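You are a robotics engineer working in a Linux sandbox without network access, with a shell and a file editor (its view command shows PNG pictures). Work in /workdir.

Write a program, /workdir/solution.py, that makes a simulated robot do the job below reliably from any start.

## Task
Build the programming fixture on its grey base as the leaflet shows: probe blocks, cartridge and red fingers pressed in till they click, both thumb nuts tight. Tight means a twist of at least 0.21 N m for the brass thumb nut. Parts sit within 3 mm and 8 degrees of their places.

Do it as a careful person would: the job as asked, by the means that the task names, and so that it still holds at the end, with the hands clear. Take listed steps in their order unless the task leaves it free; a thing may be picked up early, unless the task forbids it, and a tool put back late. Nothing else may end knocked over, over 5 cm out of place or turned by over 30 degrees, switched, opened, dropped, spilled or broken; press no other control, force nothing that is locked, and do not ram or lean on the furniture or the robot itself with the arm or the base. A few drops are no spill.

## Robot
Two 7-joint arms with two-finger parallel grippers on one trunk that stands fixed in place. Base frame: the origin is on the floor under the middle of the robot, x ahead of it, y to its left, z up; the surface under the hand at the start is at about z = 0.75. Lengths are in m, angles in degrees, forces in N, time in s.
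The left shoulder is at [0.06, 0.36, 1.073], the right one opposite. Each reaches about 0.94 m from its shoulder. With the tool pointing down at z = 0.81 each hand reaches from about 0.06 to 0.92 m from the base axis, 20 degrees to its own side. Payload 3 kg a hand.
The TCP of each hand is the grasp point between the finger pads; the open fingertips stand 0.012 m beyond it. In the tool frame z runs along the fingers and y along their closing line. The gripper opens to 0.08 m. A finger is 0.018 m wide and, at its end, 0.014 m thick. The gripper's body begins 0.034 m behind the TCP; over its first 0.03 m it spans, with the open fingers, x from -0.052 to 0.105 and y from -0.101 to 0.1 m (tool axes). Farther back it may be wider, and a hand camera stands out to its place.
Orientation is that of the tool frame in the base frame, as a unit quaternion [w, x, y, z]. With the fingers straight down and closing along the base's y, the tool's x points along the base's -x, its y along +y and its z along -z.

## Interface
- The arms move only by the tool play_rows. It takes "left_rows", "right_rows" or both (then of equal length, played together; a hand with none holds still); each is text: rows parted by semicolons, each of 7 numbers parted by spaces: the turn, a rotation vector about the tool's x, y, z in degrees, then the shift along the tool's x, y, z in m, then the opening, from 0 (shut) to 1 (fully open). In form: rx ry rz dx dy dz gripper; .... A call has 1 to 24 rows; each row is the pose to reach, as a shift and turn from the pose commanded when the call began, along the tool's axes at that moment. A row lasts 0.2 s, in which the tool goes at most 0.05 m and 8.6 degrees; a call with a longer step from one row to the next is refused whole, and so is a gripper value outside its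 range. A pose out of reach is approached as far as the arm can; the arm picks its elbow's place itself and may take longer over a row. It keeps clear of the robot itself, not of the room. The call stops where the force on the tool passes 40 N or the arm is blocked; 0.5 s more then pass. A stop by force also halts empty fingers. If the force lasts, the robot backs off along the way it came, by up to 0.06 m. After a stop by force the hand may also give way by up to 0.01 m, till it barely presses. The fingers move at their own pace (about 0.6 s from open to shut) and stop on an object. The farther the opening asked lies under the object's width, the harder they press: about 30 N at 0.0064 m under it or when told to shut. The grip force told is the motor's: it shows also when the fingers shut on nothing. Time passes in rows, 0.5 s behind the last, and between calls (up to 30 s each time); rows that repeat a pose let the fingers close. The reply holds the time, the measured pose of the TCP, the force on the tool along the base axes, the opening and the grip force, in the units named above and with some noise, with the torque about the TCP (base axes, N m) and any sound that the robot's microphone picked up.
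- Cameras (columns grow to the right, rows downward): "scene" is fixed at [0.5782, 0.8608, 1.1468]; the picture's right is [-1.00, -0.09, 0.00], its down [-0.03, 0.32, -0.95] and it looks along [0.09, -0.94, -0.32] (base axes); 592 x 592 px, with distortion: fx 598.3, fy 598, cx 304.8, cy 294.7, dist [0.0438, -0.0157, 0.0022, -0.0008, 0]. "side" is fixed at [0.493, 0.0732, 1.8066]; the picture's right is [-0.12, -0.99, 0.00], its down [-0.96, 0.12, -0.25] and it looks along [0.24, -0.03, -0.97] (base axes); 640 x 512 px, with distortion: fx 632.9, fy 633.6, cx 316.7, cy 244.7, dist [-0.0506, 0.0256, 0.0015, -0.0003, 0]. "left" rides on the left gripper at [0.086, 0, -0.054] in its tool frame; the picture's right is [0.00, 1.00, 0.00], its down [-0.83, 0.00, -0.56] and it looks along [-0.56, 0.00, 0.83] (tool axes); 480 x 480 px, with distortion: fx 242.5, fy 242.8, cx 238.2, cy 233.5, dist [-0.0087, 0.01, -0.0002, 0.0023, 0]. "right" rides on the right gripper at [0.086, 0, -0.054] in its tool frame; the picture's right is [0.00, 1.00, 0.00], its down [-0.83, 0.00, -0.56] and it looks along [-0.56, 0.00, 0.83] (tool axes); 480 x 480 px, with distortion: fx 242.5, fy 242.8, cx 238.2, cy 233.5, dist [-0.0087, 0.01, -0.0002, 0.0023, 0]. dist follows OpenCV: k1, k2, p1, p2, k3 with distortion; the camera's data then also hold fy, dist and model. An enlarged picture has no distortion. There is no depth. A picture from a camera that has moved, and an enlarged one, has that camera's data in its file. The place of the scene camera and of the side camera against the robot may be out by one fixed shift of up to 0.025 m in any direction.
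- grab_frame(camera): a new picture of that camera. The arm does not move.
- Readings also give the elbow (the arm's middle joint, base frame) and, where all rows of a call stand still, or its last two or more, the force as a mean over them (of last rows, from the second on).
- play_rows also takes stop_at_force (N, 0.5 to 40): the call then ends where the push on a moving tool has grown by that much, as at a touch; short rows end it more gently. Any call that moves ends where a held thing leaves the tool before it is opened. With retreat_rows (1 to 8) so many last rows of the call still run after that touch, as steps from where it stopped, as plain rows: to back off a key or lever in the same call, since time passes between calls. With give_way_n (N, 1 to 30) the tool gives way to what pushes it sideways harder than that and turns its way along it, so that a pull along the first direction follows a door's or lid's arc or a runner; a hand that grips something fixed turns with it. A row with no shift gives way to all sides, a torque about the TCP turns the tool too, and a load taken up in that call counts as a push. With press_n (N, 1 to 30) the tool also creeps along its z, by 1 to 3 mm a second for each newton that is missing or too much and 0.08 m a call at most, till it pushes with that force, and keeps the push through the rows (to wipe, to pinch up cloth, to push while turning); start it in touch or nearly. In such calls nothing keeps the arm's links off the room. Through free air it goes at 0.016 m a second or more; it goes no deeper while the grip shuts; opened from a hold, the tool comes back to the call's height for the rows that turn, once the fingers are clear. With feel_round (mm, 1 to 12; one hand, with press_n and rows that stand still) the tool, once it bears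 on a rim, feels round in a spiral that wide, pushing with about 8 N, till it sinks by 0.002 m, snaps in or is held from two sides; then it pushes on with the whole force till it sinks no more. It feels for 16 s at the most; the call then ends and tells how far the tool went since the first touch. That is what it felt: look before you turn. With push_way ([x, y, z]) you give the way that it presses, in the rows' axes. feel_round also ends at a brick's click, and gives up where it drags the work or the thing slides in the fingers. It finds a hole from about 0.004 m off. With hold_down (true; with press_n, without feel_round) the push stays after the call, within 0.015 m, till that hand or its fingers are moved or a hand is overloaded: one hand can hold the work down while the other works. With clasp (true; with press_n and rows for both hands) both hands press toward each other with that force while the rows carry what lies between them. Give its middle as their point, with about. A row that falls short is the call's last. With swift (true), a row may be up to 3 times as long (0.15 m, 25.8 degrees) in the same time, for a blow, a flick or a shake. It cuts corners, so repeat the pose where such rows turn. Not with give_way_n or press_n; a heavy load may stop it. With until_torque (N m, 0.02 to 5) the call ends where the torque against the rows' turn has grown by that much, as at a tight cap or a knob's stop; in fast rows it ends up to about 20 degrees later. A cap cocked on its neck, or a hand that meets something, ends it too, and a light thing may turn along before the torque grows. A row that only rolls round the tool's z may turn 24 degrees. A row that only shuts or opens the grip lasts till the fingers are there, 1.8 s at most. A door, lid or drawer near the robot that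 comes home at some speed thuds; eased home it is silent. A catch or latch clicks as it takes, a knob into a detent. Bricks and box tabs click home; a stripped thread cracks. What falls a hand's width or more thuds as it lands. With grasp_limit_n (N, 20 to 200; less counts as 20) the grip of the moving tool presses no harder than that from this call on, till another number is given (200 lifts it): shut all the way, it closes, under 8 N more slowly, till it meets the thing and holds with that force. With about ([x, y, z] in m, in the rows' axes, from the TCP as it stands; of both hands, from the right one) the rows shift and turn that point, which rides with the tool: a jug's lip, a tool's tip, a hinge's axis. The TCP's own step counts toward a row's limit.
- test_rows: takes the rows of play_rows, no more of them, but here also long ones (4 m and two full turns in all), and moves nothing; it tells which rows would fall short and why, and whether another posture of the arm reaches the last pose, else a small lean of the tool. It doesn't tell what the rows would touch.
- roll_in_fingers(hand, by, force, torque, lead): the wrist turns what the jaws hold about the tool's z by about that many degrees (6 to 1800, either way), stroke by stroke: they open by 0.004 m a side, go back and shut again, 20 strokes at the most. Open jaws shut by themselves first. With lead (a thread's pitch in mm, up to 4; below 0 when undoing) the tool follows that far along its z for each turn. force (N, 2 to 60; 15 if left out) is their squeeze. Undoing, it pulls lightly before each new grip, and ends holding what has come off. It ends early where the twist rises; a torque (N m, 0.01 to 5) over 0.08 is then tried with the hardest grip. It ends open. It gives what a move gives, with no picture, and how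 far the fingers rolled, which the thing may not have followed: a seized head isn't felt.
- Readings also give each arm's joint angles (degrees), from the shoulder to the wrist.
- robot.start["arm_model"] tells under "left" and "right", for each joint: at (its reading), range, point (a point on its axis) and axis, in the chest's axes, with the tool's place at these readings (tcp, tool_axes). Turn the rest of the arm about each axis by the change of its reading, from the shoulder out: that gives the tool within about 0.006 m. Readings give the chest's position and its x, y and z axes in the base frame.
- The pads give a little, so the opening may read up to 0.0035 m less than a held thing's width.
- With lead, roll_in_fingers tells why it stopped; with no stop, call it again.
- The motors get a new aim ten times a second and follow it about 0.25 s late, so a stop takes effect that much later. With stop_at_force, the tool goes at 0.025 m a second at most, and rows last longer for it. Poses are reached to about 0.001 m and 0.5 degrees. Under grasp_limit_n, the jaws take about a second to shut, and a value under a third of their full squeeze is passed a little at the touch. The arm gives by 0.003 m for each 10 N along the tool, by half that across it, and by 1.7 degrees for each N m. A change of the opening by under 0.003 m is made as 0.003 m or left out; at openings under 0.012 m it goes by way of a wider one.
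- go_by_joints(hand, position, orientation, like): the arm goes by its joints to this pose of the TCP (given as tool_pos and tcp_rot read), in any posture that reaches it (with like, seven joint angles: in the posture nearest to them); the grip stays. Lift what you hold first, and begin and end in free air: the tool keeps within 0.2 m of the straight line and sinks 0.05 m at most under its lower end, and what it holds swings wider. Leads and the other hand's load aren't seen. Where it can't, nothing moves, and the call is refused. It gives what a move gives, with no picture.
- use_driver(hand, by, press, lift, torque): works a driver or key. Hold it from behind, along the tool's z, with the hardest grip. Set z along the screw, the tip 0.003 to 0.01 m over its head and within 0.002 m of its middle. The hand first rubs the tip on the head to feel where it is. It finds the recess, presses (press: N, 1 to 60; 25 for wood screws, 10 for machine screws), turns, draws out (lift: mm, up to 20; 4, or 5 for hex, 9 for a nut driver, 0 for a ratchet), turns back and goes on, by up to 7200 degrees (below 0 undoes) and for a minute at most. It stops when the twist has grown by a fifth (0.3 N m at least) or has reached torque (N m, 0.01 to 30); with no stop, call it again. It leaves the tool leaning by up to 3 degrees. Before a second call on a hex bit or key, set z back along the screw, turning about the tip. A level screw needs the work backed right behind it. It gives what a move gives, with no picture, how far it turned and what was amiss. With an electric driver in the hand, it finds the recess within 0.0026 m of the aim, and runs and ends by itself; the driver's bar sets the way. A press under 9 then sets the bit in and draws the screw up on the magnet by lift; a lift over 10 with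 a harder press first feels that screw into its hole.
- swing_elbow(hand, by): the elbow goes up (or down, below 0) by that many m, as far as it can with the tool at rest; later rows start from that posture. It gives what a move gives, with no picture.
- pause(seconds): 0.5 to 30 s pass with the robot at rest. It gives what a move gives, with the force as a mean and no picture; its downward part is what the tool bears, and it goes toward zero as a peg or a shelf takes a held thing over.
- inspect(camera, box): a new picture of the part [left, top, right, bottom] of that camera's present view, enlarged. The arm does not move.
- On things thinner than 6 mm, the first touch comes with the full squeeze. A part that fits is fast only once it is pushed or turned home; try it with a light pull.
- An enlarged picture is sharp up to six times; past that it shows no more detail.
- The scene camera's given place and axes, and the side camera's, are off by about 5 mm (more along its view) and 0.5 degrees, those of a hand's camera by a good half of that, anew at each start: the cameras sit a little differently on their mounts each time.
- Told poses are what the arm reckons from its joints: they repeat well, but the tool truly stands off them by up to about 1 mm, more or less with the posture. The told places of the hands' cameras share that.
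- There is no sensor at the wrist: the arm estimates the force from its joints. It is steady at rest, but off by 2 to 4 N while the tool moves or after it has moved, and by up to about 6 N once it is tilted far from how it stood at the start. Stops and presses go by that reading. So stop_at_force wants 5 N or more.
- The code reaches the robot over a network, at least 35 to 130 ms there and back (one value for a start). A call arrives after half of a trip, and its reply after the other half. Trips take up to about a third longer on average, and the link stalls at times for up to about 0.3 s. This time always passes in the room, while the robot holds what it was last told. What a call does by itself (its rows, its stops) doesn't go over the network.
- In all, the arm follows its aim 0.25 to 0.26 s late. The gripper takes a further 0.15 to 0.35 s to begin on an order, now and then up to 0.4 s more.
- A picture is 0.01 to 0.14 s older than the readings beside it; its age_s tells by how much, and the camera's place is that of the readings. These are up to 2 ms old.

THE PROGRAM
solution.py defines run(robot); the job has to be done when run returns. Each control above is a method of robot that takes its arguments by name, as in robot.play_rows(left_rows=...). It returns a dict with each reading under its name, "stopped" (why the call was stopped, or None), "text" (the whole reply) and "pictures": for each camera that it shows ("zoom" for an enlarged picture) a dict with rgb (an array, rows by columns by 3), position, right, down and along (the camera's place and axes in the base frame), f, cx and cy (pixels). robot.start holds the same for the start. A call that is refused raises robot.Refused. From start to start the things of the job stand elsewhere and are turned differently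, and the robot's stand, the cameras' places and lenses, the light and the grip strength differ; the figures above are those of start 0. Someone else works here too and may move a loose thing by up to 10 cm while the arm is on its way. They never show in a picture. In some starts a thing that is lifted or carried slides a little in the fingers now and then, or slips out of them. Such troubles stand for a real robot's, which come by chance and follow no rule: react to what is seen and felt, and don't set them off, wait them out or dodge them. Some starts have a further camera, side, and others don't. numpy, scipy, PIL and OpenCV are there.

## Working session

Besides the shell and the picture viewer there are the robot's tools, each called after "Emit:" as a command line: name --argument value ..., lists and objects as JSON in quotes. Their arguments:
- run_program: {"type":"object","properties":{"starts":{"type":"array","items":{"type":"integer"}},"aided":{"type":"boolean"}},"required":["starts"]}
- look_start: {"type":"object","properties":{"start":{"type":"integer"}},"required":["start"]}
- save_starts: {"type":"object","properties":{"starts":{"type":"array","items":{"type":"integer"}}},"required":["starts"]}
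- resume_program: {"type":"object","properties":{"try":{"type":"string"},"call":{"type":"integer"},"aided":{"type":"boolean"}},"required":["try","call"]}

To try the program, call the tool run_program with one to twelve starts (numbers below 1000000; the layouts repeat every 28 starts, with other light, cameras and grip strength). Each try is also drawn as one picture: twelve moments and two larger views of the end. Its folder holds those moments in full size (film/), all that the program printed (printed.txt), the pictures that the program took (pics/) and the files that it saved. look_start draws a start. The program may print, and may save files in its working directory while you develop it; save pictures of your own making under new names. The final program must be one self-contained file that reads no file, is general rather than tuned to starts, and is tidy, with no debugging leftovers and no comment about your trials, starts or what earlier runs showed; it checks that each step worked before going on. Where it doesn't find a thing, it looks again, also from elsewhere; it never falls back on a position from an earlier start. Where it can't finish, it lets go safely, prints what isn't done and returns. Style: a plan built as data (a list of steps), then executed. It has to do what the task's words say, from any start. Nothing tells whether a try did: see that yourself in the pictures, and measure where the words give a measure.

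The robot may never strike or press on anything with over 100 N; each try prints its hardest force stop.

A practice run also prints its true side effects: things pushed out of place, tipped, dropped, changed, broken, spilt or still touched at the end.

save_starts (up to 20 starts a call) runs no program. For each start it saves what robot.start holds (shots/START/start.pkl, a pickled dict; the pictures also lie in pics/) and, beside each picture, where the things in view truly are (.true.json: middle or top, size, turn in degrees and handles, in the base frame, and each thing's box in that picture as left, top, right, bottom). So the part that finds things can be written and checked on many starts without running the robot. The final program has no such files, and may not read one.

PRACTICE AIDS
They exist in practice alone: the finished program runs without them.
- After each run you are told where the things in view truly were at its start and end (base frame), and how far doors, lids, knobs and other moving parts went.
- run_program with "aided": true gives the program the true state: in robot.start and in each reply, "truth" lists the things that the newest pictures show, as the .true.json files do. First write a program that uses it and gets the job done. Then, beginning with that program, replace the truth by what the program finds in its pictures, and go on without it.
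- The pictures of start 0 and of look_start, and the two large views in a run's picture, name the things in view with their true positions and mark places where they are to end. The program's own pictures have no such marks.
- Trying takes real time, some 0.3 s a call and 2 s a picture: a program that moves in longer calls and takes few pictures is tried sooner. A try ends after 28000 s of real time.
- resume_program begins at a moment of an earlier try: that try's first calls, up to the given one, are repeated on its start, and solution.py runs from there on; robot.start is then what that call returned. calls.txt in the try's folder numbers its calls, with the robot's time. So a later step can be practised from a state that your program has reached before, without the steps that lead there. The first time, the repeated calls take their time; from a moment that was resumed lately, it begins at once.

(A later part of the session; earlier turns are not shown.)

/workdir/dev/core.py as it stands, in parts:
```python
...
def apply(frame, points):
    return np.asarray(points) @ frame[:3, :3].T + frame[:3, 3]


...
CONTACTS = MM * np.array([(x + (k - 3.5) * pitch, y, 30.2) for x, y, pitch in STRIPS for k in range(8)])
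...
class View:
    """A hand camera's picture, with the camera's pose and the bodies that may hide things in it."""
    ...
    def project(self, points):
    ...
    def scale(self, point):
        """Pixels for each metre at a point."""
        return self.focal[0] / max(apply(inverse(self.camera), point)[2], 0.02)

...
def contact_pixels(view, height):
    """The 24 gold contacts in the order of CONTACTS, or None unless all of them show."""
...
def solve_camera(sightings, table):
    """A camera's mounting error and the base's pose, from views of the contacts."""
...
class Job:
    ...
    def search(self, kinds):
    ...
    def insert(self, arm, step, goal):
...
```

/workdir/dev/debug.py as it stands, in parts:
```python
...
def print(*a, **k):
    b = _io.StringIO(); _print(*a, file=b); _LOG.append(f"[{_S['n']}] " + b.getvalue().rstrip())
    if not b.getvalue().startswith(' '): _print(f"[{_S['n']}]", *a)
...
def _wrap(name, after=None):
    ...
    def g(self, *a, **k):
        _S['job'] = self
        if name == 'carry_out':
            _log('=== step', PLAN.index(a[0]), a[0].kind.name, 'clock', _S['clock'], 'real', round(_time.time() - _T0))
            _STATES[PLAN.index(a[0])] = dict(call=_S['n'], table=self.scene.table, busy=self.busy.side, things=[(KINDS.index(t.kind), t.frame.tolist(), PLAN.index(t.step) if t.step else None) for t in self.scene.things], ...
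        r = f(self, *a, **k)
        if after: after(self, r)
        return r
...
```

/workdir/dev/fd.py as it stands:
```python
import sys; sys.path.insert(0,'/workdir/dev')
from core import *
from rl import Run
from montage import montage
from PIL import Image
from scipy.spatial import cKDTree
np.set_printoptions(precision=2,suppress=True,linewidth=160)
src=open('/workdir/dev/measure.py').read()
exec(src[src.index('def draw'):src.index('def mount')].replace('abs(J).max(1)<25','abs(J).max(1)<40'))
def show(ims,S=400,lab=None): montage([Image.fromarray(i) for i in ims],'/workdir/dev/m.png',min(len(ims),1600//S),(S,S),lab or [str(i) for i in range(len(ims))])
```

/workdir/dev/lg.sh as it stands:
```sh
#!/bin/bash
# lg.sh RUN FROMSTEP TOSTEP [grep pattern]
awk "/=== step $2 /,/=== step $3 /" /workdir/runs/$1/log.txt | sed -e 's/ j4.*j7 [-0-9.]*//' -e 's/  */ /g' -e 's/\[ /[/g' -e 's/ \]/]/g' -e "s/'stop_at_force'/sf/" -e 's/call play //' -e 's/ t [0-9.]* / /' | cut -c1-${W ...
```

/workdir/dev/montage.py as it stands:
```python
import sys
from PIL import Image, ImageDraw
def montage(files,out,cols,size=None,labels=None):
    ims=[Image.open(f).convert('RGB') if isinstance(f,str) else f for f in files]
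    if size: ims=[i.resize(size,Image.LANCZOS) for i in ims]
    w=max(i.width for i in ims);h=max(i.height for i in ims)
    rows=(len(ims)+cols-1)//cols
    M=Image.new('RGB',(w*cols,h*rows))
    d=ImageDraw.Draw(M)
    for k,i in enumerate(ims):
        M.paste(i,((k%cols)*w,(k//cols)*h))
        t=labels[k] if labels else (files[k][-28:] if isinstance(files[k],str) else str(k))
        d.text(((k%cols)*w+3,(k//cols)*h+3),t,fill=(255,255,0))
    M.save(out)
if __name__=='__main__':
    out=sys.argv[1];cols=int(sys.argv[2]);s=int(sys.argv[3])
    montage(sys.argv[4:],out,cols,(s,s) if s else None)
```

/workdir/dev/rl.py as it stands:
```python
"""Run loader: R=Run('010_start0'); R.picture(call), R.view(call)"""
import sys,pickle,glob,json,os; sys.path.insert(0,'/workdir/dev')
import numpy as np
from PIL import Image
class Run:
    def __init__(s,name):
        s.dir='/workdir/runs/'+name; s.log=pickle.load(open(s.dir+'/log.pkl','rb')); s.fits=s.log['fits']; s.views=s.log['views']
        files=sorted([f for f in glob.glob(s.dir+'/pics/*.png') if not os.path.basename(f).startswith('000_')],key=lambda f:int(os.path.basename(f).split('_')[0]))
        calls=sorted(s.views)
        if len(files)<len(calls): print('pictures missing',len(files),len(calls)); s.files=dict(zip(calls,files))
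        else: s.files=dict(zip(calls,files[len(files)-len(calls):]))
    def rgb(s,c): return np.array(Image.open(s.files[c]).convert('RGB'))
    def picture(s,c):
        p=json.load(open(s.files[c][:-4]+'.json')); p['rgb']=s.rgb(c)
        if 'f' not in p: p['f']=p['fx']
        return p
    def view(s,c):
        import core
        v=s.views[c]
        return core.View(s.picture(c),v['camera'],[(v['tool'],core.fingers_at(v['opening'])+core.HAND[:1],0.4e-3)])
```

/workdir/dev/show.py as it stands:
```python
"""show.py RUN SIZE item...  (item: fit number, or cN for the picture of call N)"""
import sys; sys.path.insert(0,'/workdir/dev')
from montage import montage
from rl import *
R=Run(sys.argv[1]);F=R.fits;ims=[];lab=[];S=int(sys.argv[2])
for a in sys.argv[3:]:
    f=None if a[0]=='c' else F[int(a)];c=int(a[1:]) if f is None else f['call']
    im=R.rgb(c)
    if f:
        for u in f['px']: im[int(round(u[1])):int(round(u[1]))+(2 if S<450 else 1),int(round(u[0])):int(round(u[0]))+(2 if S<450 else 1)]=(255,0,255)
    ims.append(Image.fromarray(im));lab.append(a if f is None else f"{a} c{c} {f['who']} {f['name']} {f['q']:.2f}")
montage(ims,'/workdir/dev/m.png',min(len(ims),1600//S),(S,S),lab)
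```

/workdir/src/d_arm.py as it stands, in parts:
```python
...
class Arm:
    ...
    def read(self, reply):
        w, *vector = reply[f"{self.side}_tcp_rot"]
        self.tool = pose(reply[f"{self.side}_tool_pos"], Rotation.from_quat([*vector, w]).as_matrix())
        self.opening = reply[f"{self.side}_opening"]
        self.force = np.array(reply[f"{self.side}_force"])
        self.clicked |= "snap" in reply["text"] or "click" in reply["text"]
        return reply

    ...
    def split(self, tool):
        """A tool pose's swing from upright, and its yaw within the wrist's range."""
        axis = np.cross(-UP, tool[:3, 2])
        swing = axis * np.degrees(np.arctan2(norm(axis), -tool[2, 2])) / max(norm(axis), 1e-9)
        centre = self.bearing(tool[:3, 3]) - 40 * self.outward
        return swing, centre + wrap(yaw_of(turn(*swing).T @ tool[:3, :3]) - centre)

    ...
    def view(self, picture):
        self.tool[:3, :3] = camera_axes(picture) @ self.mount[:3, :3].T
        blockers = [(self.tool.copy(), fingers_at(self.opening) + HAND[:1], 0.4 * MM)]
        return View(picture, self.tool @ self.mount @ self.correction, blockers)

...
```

Emit:
run_program --starts '[0,1,2,3,4,5]' --aided true

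```text
start 0: the program ran to its end; ended at 1505 s after 1143 calls; force stops 0; side effects: none; picture: runs/012_start0/film.png
truly, at the start (base frame, m): cream nest plate middle [0.658, 0.295, 0.769], turned -85.0 degrees; orange pressure bar middle [0.763, 0.304, 0.77], turned -85.0 degrees; short white sleeve middle [0.846, 0.39, 0.761], turned -85.0 degrees; long black sleeve middle [0.85, 0.338, 0.766], turned -85.0 degrees; short white sleeve middle [0.855, 0.286, 0.761], turned -85.0 degrees; long black sleeve middle [0.859, 0.234, 0.766], turned -85.0 degrees; steel locating pin middle [0.838, -0.173, 0.782], turned -100.0 degrees; steel locating pin middle [0.831, -0.213, 0.782], turned -100.0 degrees; steel locating pin middle [0.824, -0.252, 0.782], turned -100.0 degrees; steel locating pin middle [0.818, -0.292, 0.782], turned -100.0 degrees; brown probe block middle [0.708, -0.126, 0.762], turned -48.0 degrees; red pressure finger middle [0.811, -0.331, 0.773], turned -100.0 degrees; brass thumb nut middle [0.675, -0.188, 0.757], turned -70.0 degrees; brown probe block middle [0.62, -0.127, 0.762], turned -121.0 degrees; red pressure finger middle [0.804, -0.371, 0.773], turned -100.0 degrees; brass thumb nut middle [0.617, -0.253, 0.757], turned -76.0 degrees
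truly, at the end (base frame, m): 
[714] the thumb nut does not get tight
[729] the left arm stopped: stopped in row 2 (left hand): the held thing left the tool; the commanded pose is now the measured one
[730] the thumb nut slipped out of the fingers
[798] the thumb nut is no longer where it was
[957] the thumb nut does not go down into its place
[1133] the thumb nut does not go down into its place
[1137] the left arm stopped: stopped in row 6 (left hand): the held thing left the tool; the commanded pose is now the measured one
[1142] gave up
real 1279

start 1: the program ran to its end; ended at 434 s after 380 calls; force stops 0; side effects: none; picture: runs/012_start1/film.png
truly, at the start (base frame, m): cream nest plate middle [0.645, 0.384, 0.769], turned -98.0 degrees; orange pressure bar middle [0.749, 0.369, 0.77], turned -98.0 degrees; short white sleeve middle [0.849, 0.434, 0.761], turned -98.0 degrees; long black sleeve middle [0.841, 0.382, 0.766], turned -98.0 degrees; short white sleeve middle [0.834, 0.331, 0.761], turned -98.0 degrees; long black sleeve middle [0.827, 0.279, 0.766], turned -98.0 degrees; steel locating pin middle [0.876, -0.206, 0.782], turned -104.0 degrees; steel locating pin middle [0.866, -0.245, 0.782], turned -104.0 degrees; steel locating pin middle [0.856, -0.284, 0.782], turned -104.0 degrees; steel locating pin middle [0.846, -0.323, 0.782], turned -104.0 degrees; brown probe block middle [0.719, -0.175, 0.762], turned -61.0 degrees; red pressure finger middle [0.837, -0.362, 0.773], turned -104.0 degrees; brass thumb nut middle [0.643, -0.109, 0.757], turned -117.0 degrees; brown probe block middle [0.746, -0.286, 0.762], turned -97.0 degrees; red pressure finger middle [0.827, -0.401, 0.773], turned -104.0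 degrees; brass thumb nut middle [0.641, -0.172, 0.757], turned -118.0 degrees
truly, at the end (base frame, m): cream nest plate middle [0.645, 0.384, 0.769], turned -98.0 degrees; orange pressure bar middle [0.749, 0.369, 0.77], turned -98.0 degrees; short white sleeve middle [0.849, 0.434, 0.761], turned -98.0 degrees; long black sleeve middle [0.841, 0.382, 0.766], turned -98.0 degrees; short white sleeve middle [0.77, 0.122, 0.787], turned -118.0 degrees; long black sleeve middle [0.827, 0.279, 0.766], turned -98.0 degrees; steel locating pin middle [0.866, -0.245, 0.782], turned -104.0 degrees; steel locating pin middle [0.856, -0.284, 0.782], turned -104.0 degrees; steel locating pin middle [0.846, -0.323, 0.782], turned -104.0 degrees; brown probe block middle [0.77, 0.008, 0.793], turned -91.0 degrees; red pressure finger middle [0.837, -0.362, 0.773], turned -104.0 degrees; brass thumb nut middle [0.643, -0.109, 0.757], turned -117.0 degrees; brown probe block middle [0.77, 0.072, 0.793], turned -89.0 degrees; red pressure finger middle [0.827, -0.401, 0.773], turned -104.0 degrees; brass thumb nut middle [0.641, -0.172, 0.757], turned -118.0 degrees; green firmware cartridge middle [0.818, 0.04, 0.795], turned -90.0 degrees
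[378] no hand can bring the white sleeve to its place
[378] no hand can bring the white sleeve to its place
[378] no hand can bring the white sleeve to its place
[378] no hand can bring the white sleeve to its place
[378] no hand can bring the white sleeve to its place
[378] no hand can bring the white sleeve to its place
[378] no hand can bring the white sleeve to its place
[378] gave up
real 294

start 2: the program ran to its end; ended at 1768 s after 1869 calls; force stops 7, the hardest at 43 N; side effects: none; picture: runs/012_start2/film.png
truly, at the start (base frame, m): cream nest plate middle [0.627, 0.378, 0.769], turned -97.0 degrees; orange pressure bar middle [0.731, 0.365, 0.77], turned -97.0 degrees; short white sleeve middle [0.83, 0.432, 0.761], turned -97.0 degrees; long black sleeve middle [0.824, 0.38, 0.766], turned -97.0 degrees; short white sleeve middle [0.818, 0.329, 0.761], turned -97.0 degrees; long black sleeve middle [0.811, 0.277, 0.766], turned -97.0 degrees; steel locating pin middle [0.803, -0.187, 0.782], turned -73.0 degrees; steel locating pin middle [0.815, -0.225, 0.782], turned -73.0 degrees; steel locating pin middle [0.826, -0.264, 0.782], turned -73.0 degrees; steel locating pin middle [0.838, -0.302, 0.782], turned -73.0 degrees; brown probe block middle [0.657, -0.114, 0.762], turned -48.0 degrees; red pressure finger middle [0.849, -0.34, 0.773], turned -73.0 degrees; brass thumb nut middle [0.578, -0.13, 0.757], turned -56.0 degrees; brown probe block middle [0.719, -0.214, 0.762], turned -100.0 degrees; red pressure finger middle [0.86, -0.379, 0.773], turned -73.0 degrees; brass thumb nut middle [0.569, -0.186, 0.757], turned -117.0 degrees
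truly, at the end (base frame, m): cream nest plate middle [0.63, 0.379, 0.769], turned -97.0 degrees; orange pressure bar middle [0.731, 0.365, 0.77], turned -97.0 degrees; short white sleeve middle [0.77, -0.042, 0.787], turned -139.0 degrees; long black sleeve middle [0.824, 0.38, 0.766], turned -97.0 degrees; short white sleeve middle [0.77, 0.122, 0.787], turned -134.0 degrees; long black sleeve middle [0.811, 0.276, 0.766], turned -97.0 degrees; steel locating pin middle [0.803, -0.187, 0.782], turned -73.0 degrees; steel locating pin middle [0.815, -0.225, 0.782], turned -73.0 degrees; steel locating pin middle [0.826, -0.264, 0.782], turned -73.0 degrees; steel locating pin middle [0.838, -0.302, 0.782], turned -73.0 degrees; brown probe block middle [0.77, 0.072, 0.793], turned -90.0 degrees; red pressure finger middle [0.849, -0.34, 0.773], turned -73.0 degrees; brass thumb nut middle [0.578, -0.13, 0.757], turned -56.0 degrees; brown probe block middle [0.77, 0.008, 0.793], turned -89.0 degrees; red pressure finger middle [0.86, -0.379, 0.773], turned -73.0 degrees; brass thumb nut middle [0.569, -0.186, 0.757], turned -117.0 degrees
[222] the probe block does not go down into its place
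[365] the probe block does not go down into its place
[566] the cartridge is no longer where it was
[942] the left arm stopped: stopped in row 1 (left hand): the force on the tool passed its limit at 43 N (the readings are from after the stop); the commanded pose is now the measured one
[1110] the left arm stopped: stopped in row 1 (left hand): the force on the tool passed its limit at 41 N (the readings are from after the stop); the commanded pose is now the measured one
[1254] the left arm stopped: stopped in row 1 (left hand): the force on the tool passed its limit at 43 N (the readings are from after the stop); the commanded pose is now the measured one
[1404] the left arm stopped: stopped in row 1 (left hand): the force on the tool passed its limit at 40 N (the readings are from after the stop); the commanded pose is now the measured one
[1538] the left arm stopped: stopped in row 1 (left hand): the force on the tool passed its limit at 40 N (the readings are from after the stop); the commanded pose is now the measured one
[1688] the left arm stopped: stopped in row 1 (left hand): the force on the tool passed its limit at 43 N (the readings are from after the stop); the commanded pose is now the measured one
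[1854] the left arm stopped: stopped in row 1 (left hand): the force on the tool passed its limit at 40 N (the readings are from after the stop); the commanded pose is now the measured one
[1868] gave up
real 1606

start 3: the program ran to its end; ended at 367 s after 325 calls; force stops 0; side effects: none; picture: runs/012_start3/film.png
truly, at the start (base frame, m): cream nest plate middle [0.672, 0.28, 0.769], turned -76.0 degrees; orange pressure bar middle [0.774, 0.305, 0.77], turned -76.0 degrees; short white sleeve middle [0.843, 0.402, 0.761], turned -76.0 degrees; long black sleeve middle [0.855, 0.352, 0.766], turned -76.0 degrees; short white sleeve middle [0.867, 0.301, 0.761], turned -76.0 degrees; long black sleeve middle [0.88, 0.251, 0.766], turned -76.0 degrees; steel locating pin middle [0.819, -0.147, 0.782], turned -74.0 degrees; steel locating pin middle [0.83, -0.186, 0.782], turned -74.0 degrees; steel locating pin middle [0.841, -0.224, 0.782], turned -74.0 degrees; steel locating pin middle [0.852, -0.263, 0.782], turned -74.0 degrees; brown probe block middle [0.72, -0.171, 0.762], turned -68.0 degrees; red pressure finger middle [0.863, -0.301, 0.773], turned -74.0 degrees; brass thumb nut middle [0.627, -0.212, 0.757], turned -114.0 degrees; brown probe block middle [0.717, -0.267, 0.762], turned -86.0 degrees; red pressure finger middle [0.873, -0.34, 0.773], turned -74.0 degrees; brass thumb nut middle [0.611, -0.268, 0.757], turned -72.0 degrees
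truly, at the end (base frame, m): cream nest plate middle [0.672, 0.28, 0.769], turned -76.0 degrees; orange pressure bar middle [0.774, 0.305, 0.77], turned -76.0 degrees; short white sleeve middle [0.843, 0.402, 0.761], turned -76.0 degrees; long black sleeve middle [0.855, 0.352, 0.766], turned -76.0 degrees; short white sleeve middle [0.77, 0.122, 0.787], turned -70.0 degrees; long black sleeve middle [0.88, 0.251, 0.766], turned -76.0 degrees; steel locating pin middle [0.819, -0.147, 0.782], turned -74.0 degrees; steel locating pin middle [0.83, -0.186, 0.782], turned -74.0 degrees; steel locating pin middle [0.841, -0.224, 0.782], turned -74.0 degrees; steel locating pin middle [0.852, -0.263, 0.782], turned -74.0 degrees; brown probe block middle [0.77, 0.008, 0.793], turned -89.0 degrees; red pressure finger middle [0.863, -0.301, 0.773], turned -74.0 degrees; brass thumb nut middle [0.627, -0.212, 0.757], turned -114.0 degrees; brown probe block middle [0.77, 0.072, 0.793], turned -90.0 degrees; red pressure finger middle [0.873, -0.34, 0.773], turned -74.0 degrees; brass thumb nut middle [0.611, -0.268, 0.757], turned -72.0 degrees
[323] no hand can bring the white sleeve to its place
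[323] no hand can bring the white sleeve to its place
[323] no hand can bring the white sleeve to its place
[323] no hand can bring the white sleeve to its place
[323] no hand can bring the white sleeve to its place
[323] no hand can bring the white sleeve to its place
[323] no hand can bring the white sleeve to its place
[323] gave up
real 250

start 4: the program ran to its end; ended at 559 s after 510 calls; force stops 0; side effects: none; picture: runs/012_start4/film.png
truly, at the start (base frame, m): cream nest plate middle [0.648, 0.328, 0.769], turned -103.0 degrees; orange pressure bar middle [0.751, 0.305, 0.77], turned -103.0 degrees; short white sleeve middle [0.855, 0.362, 0.761], turned -103.0 degrees; long black sleeve middle [0.844, 0.311, 0.766], turned -103.0 degrees; short white sleeve middle [0.833, 0.261, 0.761], turned -103.0 degrees; long black sleeve middle [0.822, 0.21, 0.766], turned -103.0 degrees; steel locating pin middle [0.866, -0.187, 0.782], turned -98.0 degrees; steel locating pin middle [0.861, -0.226, 0.782], turned -98.0 degrees; steel locating pin middle [0.856, -0.266, 0.782], turned -98.0 degrees; steel locating pin middle [0.85, -0.306, 0.782], turned -98.0 degrees; brown probe block middle [0.635, -0.079, 0.762], turned -51.0 degrees; red pressure finger middle [0.845, -0.345, 0.773], turned -98.0 degrees; brass thumb nut middle [0.563, -0.066, 0.757], turned -70.0 degrees; brown probe block middle [0.766, -0.235, 0.762], turned -130.0 degrees; red pressure finger middle [0.84, -0.385, 0.773], turned -98.0 degrees; brass thumb nut middle [0.658, -0.145, 0.757], turned -119.0 degrees
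truly, at the end (base frame, m): cream nest plate middle [0.77, 0.04, 0.797], turned -90.0 degrees; orange pressure bar middle [0.751, 0.305, 0.77], turned -103.0 degrees; short white sleeve middle [0.77, -0.043, 0.787], turned -125.0 degrees; long black sleeve middle [0.844, 0.311, 0.766], turned -103.0 degrees; short white sleeve middle [0.77, 0.122, 0.787], turned -137.0 degrees; long black sleeve middle [0.822, 0.21, 0.766], turned -103.0 degrees; steel locating pin middle [0.867, -0.187, 0.782], turned -98.0 degrees; steel locating pin middle [0.862, -0.226, 0.782], turned -83.0 degrees; steel locating pin middle [0.856, -0.266, 0.782], turned -98.0 degrees; steel locating pin middle [0.851, -0.305, 0.782], turned -98.0 degrees; brown probe block middle [0.77, 0.072, 0.793], turned -90.0 degrees; red pressure finger middle [0.845, -0.345, 0.773], turned -98.0 degrees; brass thumb nut middle [0.563, -0.066, 0.757], turned -70.0 degrees; brown probe block middle [0.77, 0.008, 0.793], turned -90.0 degrees; red pressure finger middle [0.84, -0.385, 0.773], turned -98.0 degrees; brass thumb nut middle [0.658, -0.145, 0.757], turned -119.0 degrees
[196] the right arm stopped: stopped in row 8 (right hand): the held thing left the tool; the commanded pose is now the measured one
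[197] the cartridge slipped out of the fingers
[250] the left arm stopped: stopped in row 3 (left hand): the held thing left the tool; the commanded pose is now the measured one
[251] the white sleeve slipped out of the fingers
[400] the fingers missed the locating pin
[420] the fingers missed the locating pin
[438] the fingers missed the locating pin
[456] the fingers missed the locating pin
[474] the fingers missed the locating pin
[492] the fingers missed the locating pin
[508] the fingers missed the locating pin
[508] gave up
real 392

start 5: the program ran to its end; ended at 320 s after 286 calls; force stops 0; side effects: none; picture: runs/012_start5/film.png
truly, at the start (base frame, m): cream nest plate middle [0.636, 0.364, 0.769], turned -100.0 degrees; orange pressure bar middle [0.739, 0.347, 0.77], turned -100.0 degrees; short white sleeve middle [0.841, 0.408, 0.761], turned -100.0 degrees; long black sleeve middle [0.832, 0.357, 0.766], turned -100.0 degrees; short white sleeve middle [0.824, 0.306, 0.761], turned -100.0 degrees; long black sleeve middle [0.815, 0.254, 0.766], turned -100.0 degrees; steel locating pin middle [0.873, -0.185, 0.782], turned -102.0 degrees; steel locating pin middle [0.865, -0.224, 0.782], turned -102.0 degrees; steel locating pin middle [0.856, -0.263, 0.782], turned -102.0 degrees; steel locating pin middle [0.848, -0.302, 0.782], turned -102.0 degrees; brown probe block middle [0.733, -0.144, 0.762], turned -85.0 degrees; red pressure finger middle [0.84, -0.341, 0.773], turned -102.0 degrees; brass thumb nut middle [0.552, -0.173, 0.757], turned -91.0 degrees; brown probe block middle [0.641, -0.196, 0.762], turned -101.0 degrees; red pressure finger middle [0.831, -0.38, 0.773], turned -102.0 degrees; brass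 thumb nut middle [0.672, -0.252, 0.757], turned -112.0 degrees
truly, at the end (base frame, m): cream nest plate middle [0.636, 0.364, 0.769], turned -100.0 degrees; orange pressure bar middle [0.739, 0.347, 0.77], turned -100.0 degrees; short white sleeve middle [0.841, 0.408, 0.761], turned -100.0 degrees; long black sleeve middle [0.832, 0.357, 0.766], turned -100.0 degrees; short white sleeve middle [0.77, 0.122, 0.787], turned -128.0 degrees; long black sleeve middle [0.815, 0.254, 0.766], turned -100.0 degrees; steel locating pin middle [0.873, -0.185, 0.782], turned -102.0 degrees; steel locating pin middle [0.865, -0.224, 0.782], turned -102.0 degrees; steel locating pin middle [0.856, -0.263, 0.782], turned -102.0 degrees; steel locating pin middle [0.848, -0.302, 0.782], turned -102.0 degrees; brown probe block middle [0.77, 0.008, 0.793], turned -90.0 degrees; red pressure finger middle [0.84, -0.341, 0.773], turned -102.0 degrees; brass thumb nut middle [0.552, -0.173, 0.757], turned -91.0 degrees; brown probe block middle [0.77, 0.072, 0.793], turned -90.0 degrees; red pressure finger middle [0.831, -0.38, 0.773], turned -102.0 degrees; brass thumb nut middle [0.672, -0.252, 0.757], turned -112.0 degrees
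[152] the probe block is no longer where it was
[204] the right arm stopped: stopped in row 6 (right hand): the held thing left the tool; the commanded pose is now the measured one
[205] the cartridge slipped out of the fingers
[284] no hand can bring the white sleeve to its place
[284] no hand can bring the white sleeve to its place
[284] no hand can bring the white sleeve to its place
[284] no hand can bring the white sleeve to its place
[284] no hand can bring the white sleeve to its place
[284] no hand can bring the white sleeve to its place
[284] no hand can bring the white sleeve to its place
[284] gave up
real 218
```

```bash
cd /workdir; echo S0; W=210 dev/lg.sh 012_start0 13 14 "roll|height|confirm|route|heard|left the" | head -24; echo S4; W=170 dev/lg.sh 012_start4 6 7 | sed -n '2p;14,22p'
```

```text
S0
[642] route [619.24 -252.75 758.43] right cost 0.0 width 0.028 lean 0 yaw 11 -> 40 slack 127 at [0. -0. 15.5]
[642] route [619.24 -252.75 758.43] left cost 0.0 width 0.028 lean -0 yaw -29 -> -20 slack 58 at [-0. -0. 15.5]
[667] height 0.4 of -0.5 nudge [0. 0. 0.] off [-0.33 -0.03]
[670] route [600.01 40.34 758.43] left cost 0.0 width 0.028 lean 0 yaw -30 -> -20 slack 58 at [-0. -0. 15.5]
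[699] height 7.2 of 6.5 nudge [0. 0. 0.] off [-0.11 0.1]
[707] call roll l 1 {'hand': 'left', 'by': 1800, 'force': 20, 'torque': 0.3, 'lead': 1.25} [770.2 121.8 851.6] F [-1.1, 0.6, 0.1] o 0.0418 0.1 ['fingers rolled: 1110.0', 'strokes: 7']
[708] call roll l 1 {'hand': 'left', 'by': 1800, 'force': 20, 'torque': 0.3, 'lead': 1.25} [770.3 121.7 849.3] F [-0.6, 2.2, 0.0] o 0.0418 0.1 ['fingers rolled: 900.0', 'strokes: 6']
[709] call roll l 1 {'hand': 'left', 'by': 1800, 'force': 20, 'torque': 0.3, 'lead': 1.25} [769.6 121.6 848.5] F [-1.7, 0.2, -0.4] o 0.0421 0.0 ['fingers rolled: 830.0', 'strokes: 8']
[710] call roll l 1 {'hand': 'left', 'by': 1800, 'force': 20, 'torque': 0.3, 'lead': 1.25} [769.9 122.1 848.9] F [0.3, 0.2, 0.8] o 0.0421 0.1 ['fingers rolled: 489.0', 'strokes: 10']
[714] fit#252 confirm thumb nut 1 q=0.91 [770.47 121.93 839.95] yaw -49.87 tilt 0.0 d [0.35 -0.01 -0.49] [-0. 0.03 0.06] true-err [0.47 -0.07 0.95] tilt 0
[714] confirm 0.91 0.64
[714] route [770.47 121.93 839.95] left cost 0.0 width 0.028 lean -0 yaw -20 -> -20 slack 58 at [-0. -0. 15.5]
[729] l 2 [770.9 122.7 887.] F [0.1, 1.0, 0.2] o 0.0 22.2 STOP ['stopped in row 2 (left hand): the held thing left the tool; the commanded pose is now the measured one']
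[729] the left arm stopped: stopped in row 2 (left hand): the held thing left the tool; the commanded pose is now the measured one
[750] route [677.14 -187.77 758.43] right cost 0.0 width 0.028 lean 0 yaw 16 -> 40 slack 127 at [0. -0. 15.5]
[750] route [677.14 -187.77 758.43] left cost 0.0 width 0.028 lean -0 yaw -34 -> -20 slack 58 at [-0. -0. 15.5]
[774] height 0.0 of -0.5 nudge [0. 0. 0.] off [-0.25 -0.]
[794] route [819.09 362.84 762.43] left cost 0.0 width 0.028 lean 0 yaw 0 -> -20 slack 58 at [-0. -0. 15.5]
[817] route [600.01 40.34 758.43] left cost 0.0 width 0.028 lean -0 yaw -30 -> -20 slack 58 at [-0. -0. 15.5]
[844] height 14.3 of 6.5 nudge [0. 0. 0.] off [0.43 -0.03]
[850] height 14.3 of 6.5 nudge [-0.32 0.29 0.] off [0.33 0.27]
[862] height 14.4 of 6.5 nudge [0.04 -0.51 0.] off [0.54 -0.73]
[870] height 14.2 of 6.5 nudge [0.36 0.47 0.] off [0.54 0.17]
[881] height 14.2 of 6.5 nudge [-0.66 -0.12 0.] off [0.14 -0.43]
S4
[386] route [858.43 -224.92 783.75] right cost 6.1 width 0.009000000000000001 lean 24 yaw 10 -> 20 slack 34 at [0.49 -2.8 23.52]
[400] the fingers missed the locating pin
[401] r 2 [844.6 -225.8 820.2] F [-0.2, 0.7, 1.1] o 0.0799 0.0
[402] r 8 [680. -160.1 1000.6] F [0.6, -0.6, -1.5] o 0.0799 0.0
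[404] fit#135 survey locating pin 1 q=0.95 [858.09 -224.99 783.75] yaw -89.81 tilt 0.0 d [-0.05 0.06 -0.] [-0. -0. 0.19] true-err [-2.91 1.01 1.75] tilt 0
[404] route [858.09 -224.99 783.75] right cost 6.1 width 0.009000000000000001 lean 24 yaw 10 -> 20 slack 34 at [0.49 -2.8 23.52]
[405] r 7 [855. -224.7 842.6] F [0.6, 0.1, -0.5] o 0.0163 0.0
[407] fit#136 measure locating pin 1 q=0.77 [856.3 -225.87 783.75] yaw -87.75 tilt 0.0 d [-0.17 -0.11 -0.] [-0. -0. 2.07] true-err [-4.7 0.13 1.75] tilt 0
[408] r 7 {sf: 9} [853.3 -225.9 812.3] F [0.5, 0.6, 0.5] o 0.0163 0.1
[410] fit#137 measure locating pin 1 q=0.48 [852.36 -226.5 783.75] yaw -87.75 tilt 0.0 d [-0.5 -0.06 -0.] [-0. 0. -0.] true-err [-8.64 -0.5 1.75] tilt 0
```

```bash
cd /workdir; cat > dev/slips.py <<'E'
"""slips.py RUN...: slips and slides, with where the things ended"""
import sys,re; sys.path.insert(0,'/workdir/dev')
from rl import *
for name in sys.argv[1:]:
    name=os.path.basename(name);R=Run(name);L=open(R.dir+'/log.txt').read().split('\n');step='';prev=''
    for l in L:
        if '=== step' in l: step=re.search(r'step \d+ (.*) clock',l)[1]
        if ' call ' not in l: continue
        c=int(l[1:l.index(']')]);pos=re.search(r't [\d.]+ \[([^\]]*)\]',l)[1].split()
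        if 'left the tool' in l:
            a=max(k for k in R.views if k<c);b=min([k for k in R.views if k>c+1] or [a]);key=step.split()[-1]
            A=[t['centre'] for t in R.views[a]['truth'] or []];B=[(t['name'],t['centre'],t['tilt']) for t in R.views[b]['truth'] or [] if t['centre'] not in A and key in t['name']]
            print(name,c,step,'SLIP from',*prev,'at',*pos,re.findall(r"heard[^']*",l),B)
        prev=pos
E
python3 dev/slips.py runs/012*; grep -h -A6 "left the tool" runs/012_start4/log.txt runs/012_start5/log.txt | grep -E "survey" | cut -c1-120;  grep -h -E "calib" runs/012_*/log.txt | sed -e 's/  */ /g' | cut -c1-130 | grep fit
```

```text
012_start0 729 thumb nut SLIP from 769.4 122.5 848.2 at 770.9 122.7 887. [] []
012_start0 1137 thumb nut SLIP from 769.6 120.4 876.2 at 600.7 41. 876.7 ['heard: thud'] []
012_start4 196 cartridge SLIP from 662.1 -367.1 808.3 at 619.3 -99.2 807.4 [] []
012_start4 250 white sleeve SLIP from 832. 260.2 780.1 at 831.3 260.3 835.8 [] [('short white sleeve', [0.832, 0.26, 0.761], 0)]
012_start5 204 cartridge SLIP from 620.9 -289.9 805.4 at 610.2 -121. 806.5 [] []
[200]    fit#62 survey cartridge 1 q=0.56 [ 634.98 -195.55  766.75] yaw -77.10 tilt 0.0 d [-0.32  0.27 -0.  ] [ 0.  -0. 
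[208]    fit#62 survey cartridge 1 q=0.59 [ 617.9  -214.55  764.44] yaw -96.47 tilt 0.0 d [ 0.06 -0.11 -0.  ] [-0.    0.
[41] fit#1 calibrate ? 4 q=0.87 [770.27 40.04 835.53] yaw -89.92 tilt 0.0 d [-0.29 -0.05 -0.23] [-0. -0. -0.12]
[79] fit#2 calibrate ? 4 q=0.90 [770.01 40.11 835.08] yaw -90.07 tilt 0.0 d [-0.02 -0.05 -0.27] [ 0.01 -0. -0.14]
[41] fit#1 calibrate ? 4 q=0.91 [769.89 40.11 834.56] yaw -89.92 tilt 0.0 d [ 0.09 -0.05 0.01] [-0. 0. 0.25]
[79] fit#2 calibrate ? 4 q=0.78 [769.76 39.79 833.94] yaw -90.02 tilt 0.0 d [-0.17 -0.23 0.21] [-0. 0. 0.01]
[41] fit#1 calibrate ? 4 q=0.72 [769.81 40.12 832.95] yaw -90.04 tilt 0.0 d [ 0.08 0.21 -0.28] [ 0. -0. -0.11]
[79] fit#2 calibrate ? 4 q=0.56 [770.33 38.41 833.86] yaw -90.29 tilt 0.0 d [ 0.22 -0.03 -0.2 ] [ 0. -0. 0.22]
[41] fit#1 calibrate ? 4 q=0.74 [769.44 40.23 833.48] yaw -89.96 tilt 0.0 d [-0.05 0.31 -0.05] [-0. 0. -0.17]
[79] fit#2 calibrate ? 4 q=0.71 [769.89 39.88 834.23] yaw -89.97 tilt 0.0 d [-0. 0.3 0.19] [ 0. -0. 0.22]
[41] fit#1 calibrate ? 4 q=0.61 [769.17 40.89 833.64] yaw -90.05 tilt 0.0 d [ 0.1 0.27 -0.36] [ 0. 0. -0.29]
[79] fit#2 calibrate ? 4 q=0.83 [769.76 39.97 835.9 ] yaw -90.02 tilt 0.0 d [0.07 0.11 0.17] [ 0. -0. -0.23]
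[41] fit#1 calibrate ? 4 q=0.59 [769.65 40.8 833.63] yaw -89.97 tilt 0.0 d [ 0.16 0.01 -0.15] [-0. 0. -0.42]
[79] fit#2 calibrate ? 4 q=0.76 [770.07 39.83 833.59] yaw -89.95 tilt 0.0 d [-0.01 -0.05 -0.04] [-0. 0. 0.04]
```

```bash
cd /workdir; grep -h -E " calib " runs/012_*/log.txt | sed -e 's/  */ /g' | cut -c1-130; W=185 dev/lg.sh 012_start2 0 1 "route|fit|height" | head -16; python3 dev/show.py 012_start2 400 c45 c54 c70 c79 c8 c41 $(grep -m4 "check_load" runs/012_start2/log.txt | sed -e 's/.*fit#\([0-9]*\).*/\1/' | sed -n '1p;4p')
```

```text
[29] calib 8 [-1.47 2.41 1.16] r[-0.14 0.22 -0.02] [770.56 40.09 751.61] r[ 0. 0. -89.81] 0.5
[67] calib 8 [0.25 2.67 5.32] r[-0.17 0.02 -0.3 ] [770.03 40.16 751.2 ] r[ 0. 0. -89.94] 0.36
[29] calib 8 [0.57 1.88 0.71] r[ 0.02 -0. 0.12] [769.8 40.16 750.4 ] r[ -0. -0. -90.17] 0.47
[67] calib 8 [ 0.72 2.32 -0.19] r[-0.02 0.02 -0.16] [769.93 40.02 749.58] r[ -0. -0. -90.03] 0.37
[29] calib 8 [ 3.79 -0.13 -0.31] r[-0.21 0.11 -0.15] [769.74 39.91 749.08] r[ 0. 0. -89.93] 0.47
[67] calib 8 [ 0.03 -2.04 5.59] r[-0.18 0.46 0.44] [770.12 38.43 749.91] r[ -0. -0. -90.51] 1.28
[29] calib 8 [-0.08 1.76 0.66] r[-0.13 -0.17 -0.27] [769.49 39.92 749.38] r[ 0. 0. -89.79] 0.38
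[67] calib 8 [ 3.69 -0.91 12.23] r[ 0.14 -0.1 0.13] [769.89 39.58 749.89] r[ -0. -0. -90.18] 0.38
[29] calib 8 [1.84 2.14 2.29] r[-0.32 0. -0.31] [769.08 40.62 749.85] r[ 0. 0. -89.76] 0.9
[67] calib 8 [-0.44 -2.64 -3.66] r[ 0.17 0.02 -0.05] [769.7 39.86 751.57] r[ 0. 0. -89.8] 0.32
[29] calib 8 [-0.22 -1.14 1.85] r[ 0.17 -0.13 -0.03] [769.49 40.79 749.63] r[ 0. 0. -89.55] 0.98
[67] calib 8 [0.28 1.45 1.55] r[ 0.21 -0.1 0.02] [770.07 39.88 749.47] r[ 0. 0. -89.99] 0.36
[110] route [656.27 -114.03 757.71] left cost 0.6 width 0.022 lean -0 yaw -48 -> -90 slack 37 at [-0. 0. 19.]
[114] fit#28 measure probe block 1 q=0.92 [656.57 -115.01 757.71] yaw -47.92 tilt 0.0 d [-0.09 0.07 -0.] [-0. -0. -0.36] true-err [-0.43 -1.01 -0.29] tilt 0
[117] fit#29 measure probe block 1 q=0.97 [656.49 -115.02 757.71] yaw -47.95 tilt 0.0 d [-0.07 -0.01 -0.] [0. -0. -0.04] true-err [-0.51 -1.02 -0.29] tilt 0
[117] fit#30 measure probe block 2 q=0.95 [656.44 -114.93 757.93] yaw -47.90 tilt 0.0 d [-0.05 0.1 0.23] [-0.02 -0.02 0.06] true-err [-0.56 -0.93 -0.07] tilt 0
[120] fit#31 measure probe block 1 q=0.99 [656.36 -114.99 757.93] yaw -47.92 tilt 0.0 d [-0.08 -0.07 0.] [-0. -0. -0.02] true-err [-0.64 -0.99 -0.07] tilt 0
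[120] fit#32 measure probe block 3 q=0.93 [656.32 -114.86 758.07] yaw -48.08 tilt 0.0 d [-0.05 0.13 0.14] [-0.01 -0.02 -0.16] true-err [-0.69 -0.86 0.07] tilt 0
[124] fit#33 measure probe block 1 q=0.92 [655.01 -115.69 758.07] yaw -47.95 tilt 0.0 d [-0.52 -0.48 0.] [-0. -0. 0.13] true-err [-0.99 -0.69 0.07] tilt 0
[126] fit#34 check_load probe block 1 q=0.93 [654.81 -115.48 765.78] yaw -47.93 tilt 0.0 d [-0. 0. 0.] [-0. -0. -0.] true-err [-0.19 -1.48 -0.22] tilt 0
[126] fit#35 check_load probe block 1 q=0.91 [654.91 -115.58 765.67] yaw -48.03 tilt 0.4 d [-0.14 0.01 0.11] [-0.06 -0.43 0.1] true-err [-0.12 -1.56 -0.33] tilt 0
[131] fit#36 check_load probe block 1 q=0.68 [770.79 70.61 806.37] yaw -90.59 tilt 0.0 d [-0. 0. -0.] [-0. -0. 0.] true-err [-0.21 0.61 0.37] tilt 0
[131] fit#37 check_load probe block 1 q=0.73 [770.6 71.6 807.16] yaw -90.79 tilt 0.5 d [0.99 -0.2 -0.78] [-0.05 0.53 0.19] true-err [-0.4 1.57 1.16] tilt 0
[131] fit#38 check_load probe block 1 q=0.73 [770.6 71.6 807.16] yaw -90.79 tilt 0.5 d [0.99 -0.2 -0.78] [-0.05 0.53 0.19] true-err [-0.4 1.57 1.16] tilt 0
[141] fit#39 check_load probe block 1 q=0.77 [769.87 71.59 790.58] yaw -90.37 tilt 0.2 d [-0. 0. 0.] [0. -0. 0.] true-err [-0.12 -0.41 0.58] tilt 0
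[141] fit#40 check_load probe block 1 q=0.79 [769.84 71.93 790.61] yaw -90.41 tilt 0.8 d [0.34 -0.03 -0.03] [0.07 -0.69 0.05] true-err [-0.14 -0.02 0.61] tilt 0
[141] fit#41 check_load probe block 1 q=0.00 [764.21 63.92 784.61] yaw -90.32 tilt 42.1 d [-0. -0. 0.] [0. 0. 0.] true-err [-5.76 -5.4 -6.42] tilt 0
[141] height 2.9 of 0.2 nudge [0. 0. 0.] off [-0.63 1.16]Traceback (most recent call last):
  File "/workdir/dev/show.py", line 8, in <module>
    im=R.rgb(c)
  File "/workdir/dev/rl.py", line 12, in rgb
    def rgb(s,c): return np.array(Image.open(s.files[c]).convert('RGB'))
                                             ~~~~~~~^^^
KeyError: 45
```

View /workdir/dev/m.png

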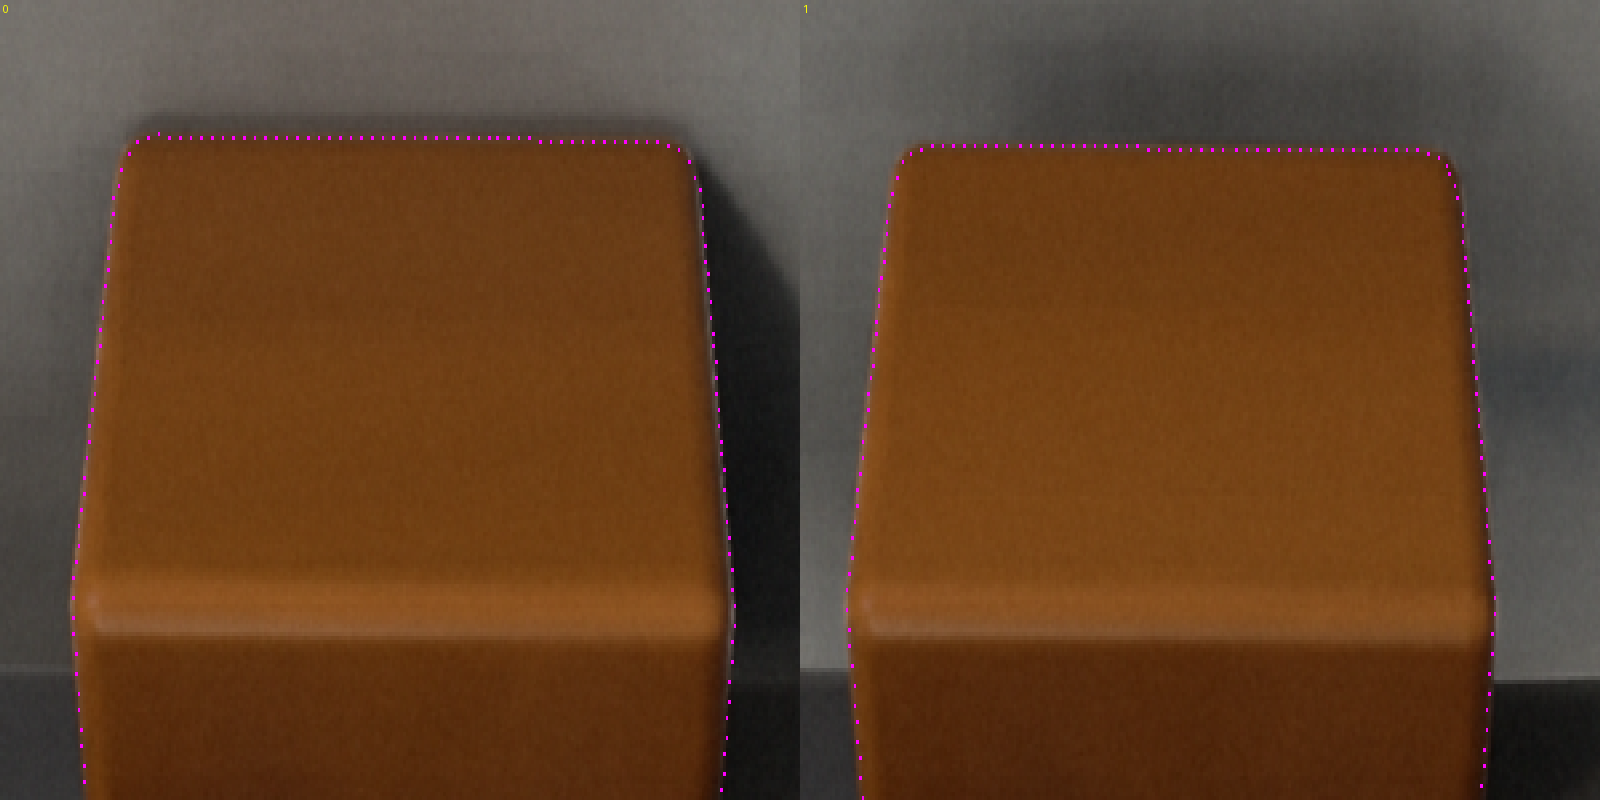

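```bash
cd /workdir; sed -i "s/^R=Run(sys.argv\[1\])/os.path.exists('\/workdir\/dev\/m.png') and os.remove('\/workdir\/dev\/m.png')\nR=Run(sys.argv[1])/; s/    im=R.rgb(c)/    c=min(R.views,key=lambda k:abs(k-c-0.1));im=R.rgb(c)/" dev/show.py
cat > /tmp/t.py <<'E'
import sys; sys.path.insert(0,'/workdir/dev')
from fd import *
for s,side in ((2,'left'),(4,'right'),(5,'right'),(3,'left')):
    R=Run(f'012_start{s}');calls=[c for c in R.views if (5<c<=29 if side=='right' else 42<c<=67)]
    S=[];h=0.7802
    for c in calls:
        v=R.view(c);S.append((v,contact_pixels(v,h)))
    cor,base,sc=solve_camera(S,0.75);print(s,side,sc)
    for c,(v,px) in zip(calls,S):
        w=View(R.picture(c),v.camera@cor);r=w.project(apply(base,CONTACTS))-px
        told=np.array(R.picture(c)['position'])
        print('  ',c,'mean',r.mean(0),'std',r.std(0),'px/mm %.1f'%(w.scale(base[:3,3])/1e3),'told-cam',R.views[c]['tool'][:3,:3].T@(told-v.camera[:3,3])*1e3,R.picture(c).get('age_s'))
E
python3 /tmp/t.py; grep -E "^\[(4[3-9]|5[0-9]|6[0-6])\]" runs/012_start2/log.txt | sed -e 's/  */ /g' | cut -c1-140
```

```text
2 left 1.2820864759544977
   46 mean [-1.67  0.72] std [0.5  0.35] px/mm 3.9 told-cam [-0.07  0.04 -0.06] 0.028
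   49 mean [-0.4  -0.29] std [0.32 0.16] px/mm 3.9 told-cam [-0.01  0.27  0.19] 0.038
   52 mean [ 0.22 -0.85] std [0.41 0.32] px/mm 4.8 told-cam [-0.06 -0.09  0.33] 0.014
   55 mean [ 0.89 -1.04] std [0.62 0.33] px/mm 4.3 told-cam [ 0.2   0.11 -0.  ] 0.038
   58 mean [0.51 1.63] std [0.84 0.81] px/mm 4.0 told-cam [ 0.03 -0.16 -0.36] 0.027
   61 mean [-1.19  0.06] std [0.29 0.28] px/mm 4.0 told-cam [0.11 0.05 0.34] 0.021
   64 mean [ 3.02 -0.  ] std [0.67 0.31] px/mm 4.3 told-cam [-0.08  0.17  0.13] 0.022
   67 mean [-1.8  -0.16] std [0.21 0.1 ] px/mm 4.1 told-cam [ 0.05 -0.24 -0.08] 0.027
4 right 0.9029146106984228
   8 mean [1.3  0.71] std [0.39 0.2 ] px/mm 3.9 told-cam [-0.63  1.03 -0.11] 0.107
   11 mean [0.17 0.95] std [0.14 0.24] px/mm 3.9 told-cam [-1.37  0.21  0.24] 0.081
   14 mean [ 0.56 -0.96] std [0.18 0.11] px/mm 4.8 told-cam [-0.85 -0.66  0.36] 0.105
   17 mean [ 0.8  -0.08] std [0.19 0.37] px/mm 4.4 told-cam [-0.15 -0.89  0.03] 0.1
   20 mean [-1.59  0.31] std [0.3  0.31] px/mm 3.9 told-cam [ 1.07 -0.52 -0.06] 0.085
   23 mean [0.52 0.18] std [0.12 0.08] px/mm 4.1 told-cam [-0.89 -0.81 -0.06] 0.086
   26 mean [-1.86 -0.27] std [0.6  0.26] px/mm 4.5 told-cam [-0.82 -0.35  0.31] 0.094
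   29 mean [ 0.2  -0.63] std [0.16 0.12] px/mm 4.2 told-cam [-1.16 -0.21  0.22] 0.098
5 right 0.976815265067477
   8 mean [ 0.77 -0.37] std [0.19 0.17] px/mm 4.0 told-cam [ 0.13  1.06 -0.16] 0.046
   11 mean [ 0.35 -0.31] std [0.1  0.26] px/mm 3.9 told-cam [-0.07  1.   -0.04] 0.052
   14 mean [-0.81  0.41] std [0.25 0.22] px/mm 4.8 told-cam [-0.78  0.11 -0.1 ] 0.028
   17 mean [-0.6   0.28] std [0.26 0.05] px/mm 4.4 told-cam [-0.59 -0.23  0.27] 0.048
   20 mean [0.48 0.16] std [0.09 0.17] px/mm 3.9 told-cam [-0.07 -0.81 -0.23] 0.032
   23 mean [1.59 0.2 ] std [0.1  0.18] px/mm 4.1 told-cam [-0.51  0.11 -0.  ] 0.044
   26 mean [-2.74 -0.33] std [0.37 0.39] px/mm 4.5 told-cam [-0.49  0.92  0.14] 0.049
   29 mean [ 1.35 -0.19] std [0.14 0.18] px/mm 4.2 told-cam [-0.74  0.56  0.16] 0.04
3 left 0.382686390125484
   46 mean [ 0.19 -0.03] std [0.1 0.1] px/mm 4.0 told-cam [ 0.    0.42 -0.34] 0.023
   49 mean [-0.12 -0.31] std [0.1  0.12] px/mm 4.0 told-cam [ 0.39  0.1  -0.27] 0.031
   52 mean [ 0.72 -0.36] std [0.21 0.14] px/mm 4.8 told-cam [ 0.34 -0.03  0.03] 0.02
   55 mean [-0.   -0.17] std [0.12 0.09] px/mm 4.4 told-cam [ 0.1  -0.28 -0.07] 0.029
   58 mean [0.09 0.15] std [0.08 0.13] px/mm 4.0 told-cam [-0.1  -0.32 -0.25] 0.037
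   61 mean [-0.49 -0.11] std [0.1  0.06] px/mm 4.1 told-cam [ 0.26 -0.53 -0.38] 0.043
   64 mean [0.24 0.31] std [0.1  0.11] px/mm 4.3 told-cam [ 0.24  0.02 -0.31] 0.033
   67 mean [-0.72  0.57] std [0.15 0.12] px/mm 4.1 told-cam [ 0.37  0.02 -0.05] 0.033
[43] call play r 16 t 59.2 [ 440.3 -460.5 1001.7] F [1.9, 1.0, -0.1] o 0.0799 0.0 j4 152.2 j7 -10.8
[44] call play l 15 t 63.6 [733.1 57.6 901.8] F [-0.1, 1.3, 1.0] o 0.0799 0.1 j4 96.6 j7 69.8
[47] call play l 7 t 67.5 [752.8 52.8 903.4] F [0.3, 2.3, 0.7] o 0.0799 0.0 j4 91.0 j7 26.7
[50] call play l 7 t 70.7 [750.4 52.9 901.9] F [1.4, 0.7, 0.7] o 0.0799 0.1 j4 91.1 j7 -17.6
[53] call play l 7 t 74.0 [749. 52.2 902.6] F [-1.3, 1.1, -0.1] o 0.0799 0.0 j4 90.6 j7 -62.3
[56] call play l 7 t 77.2 [747.8 54. 902. ] F [0.9, 1.5, 0.0] o 0.0799 0.0 j4 90.6 j7 -107.2
[59] call play l 11 t 81.2 [740.1 59.1 974.3] F [-0.5, 0.6, -0.1] o 0.0799 0.0 j4 89.4 j7 -38.3
[62] call play l 9 t 84.8 [699.6 75.2 921.6] F [0.0, 1.2, -0.1] o 0.0799 0.1 j4 115.3 j7 16.9
[65] call play l 3 t 87.6 [766.1 44. 886.3] F [0.1, 1.6, 0.6] o 0.0799 0.1 j4 79.6 j7 8.0
```

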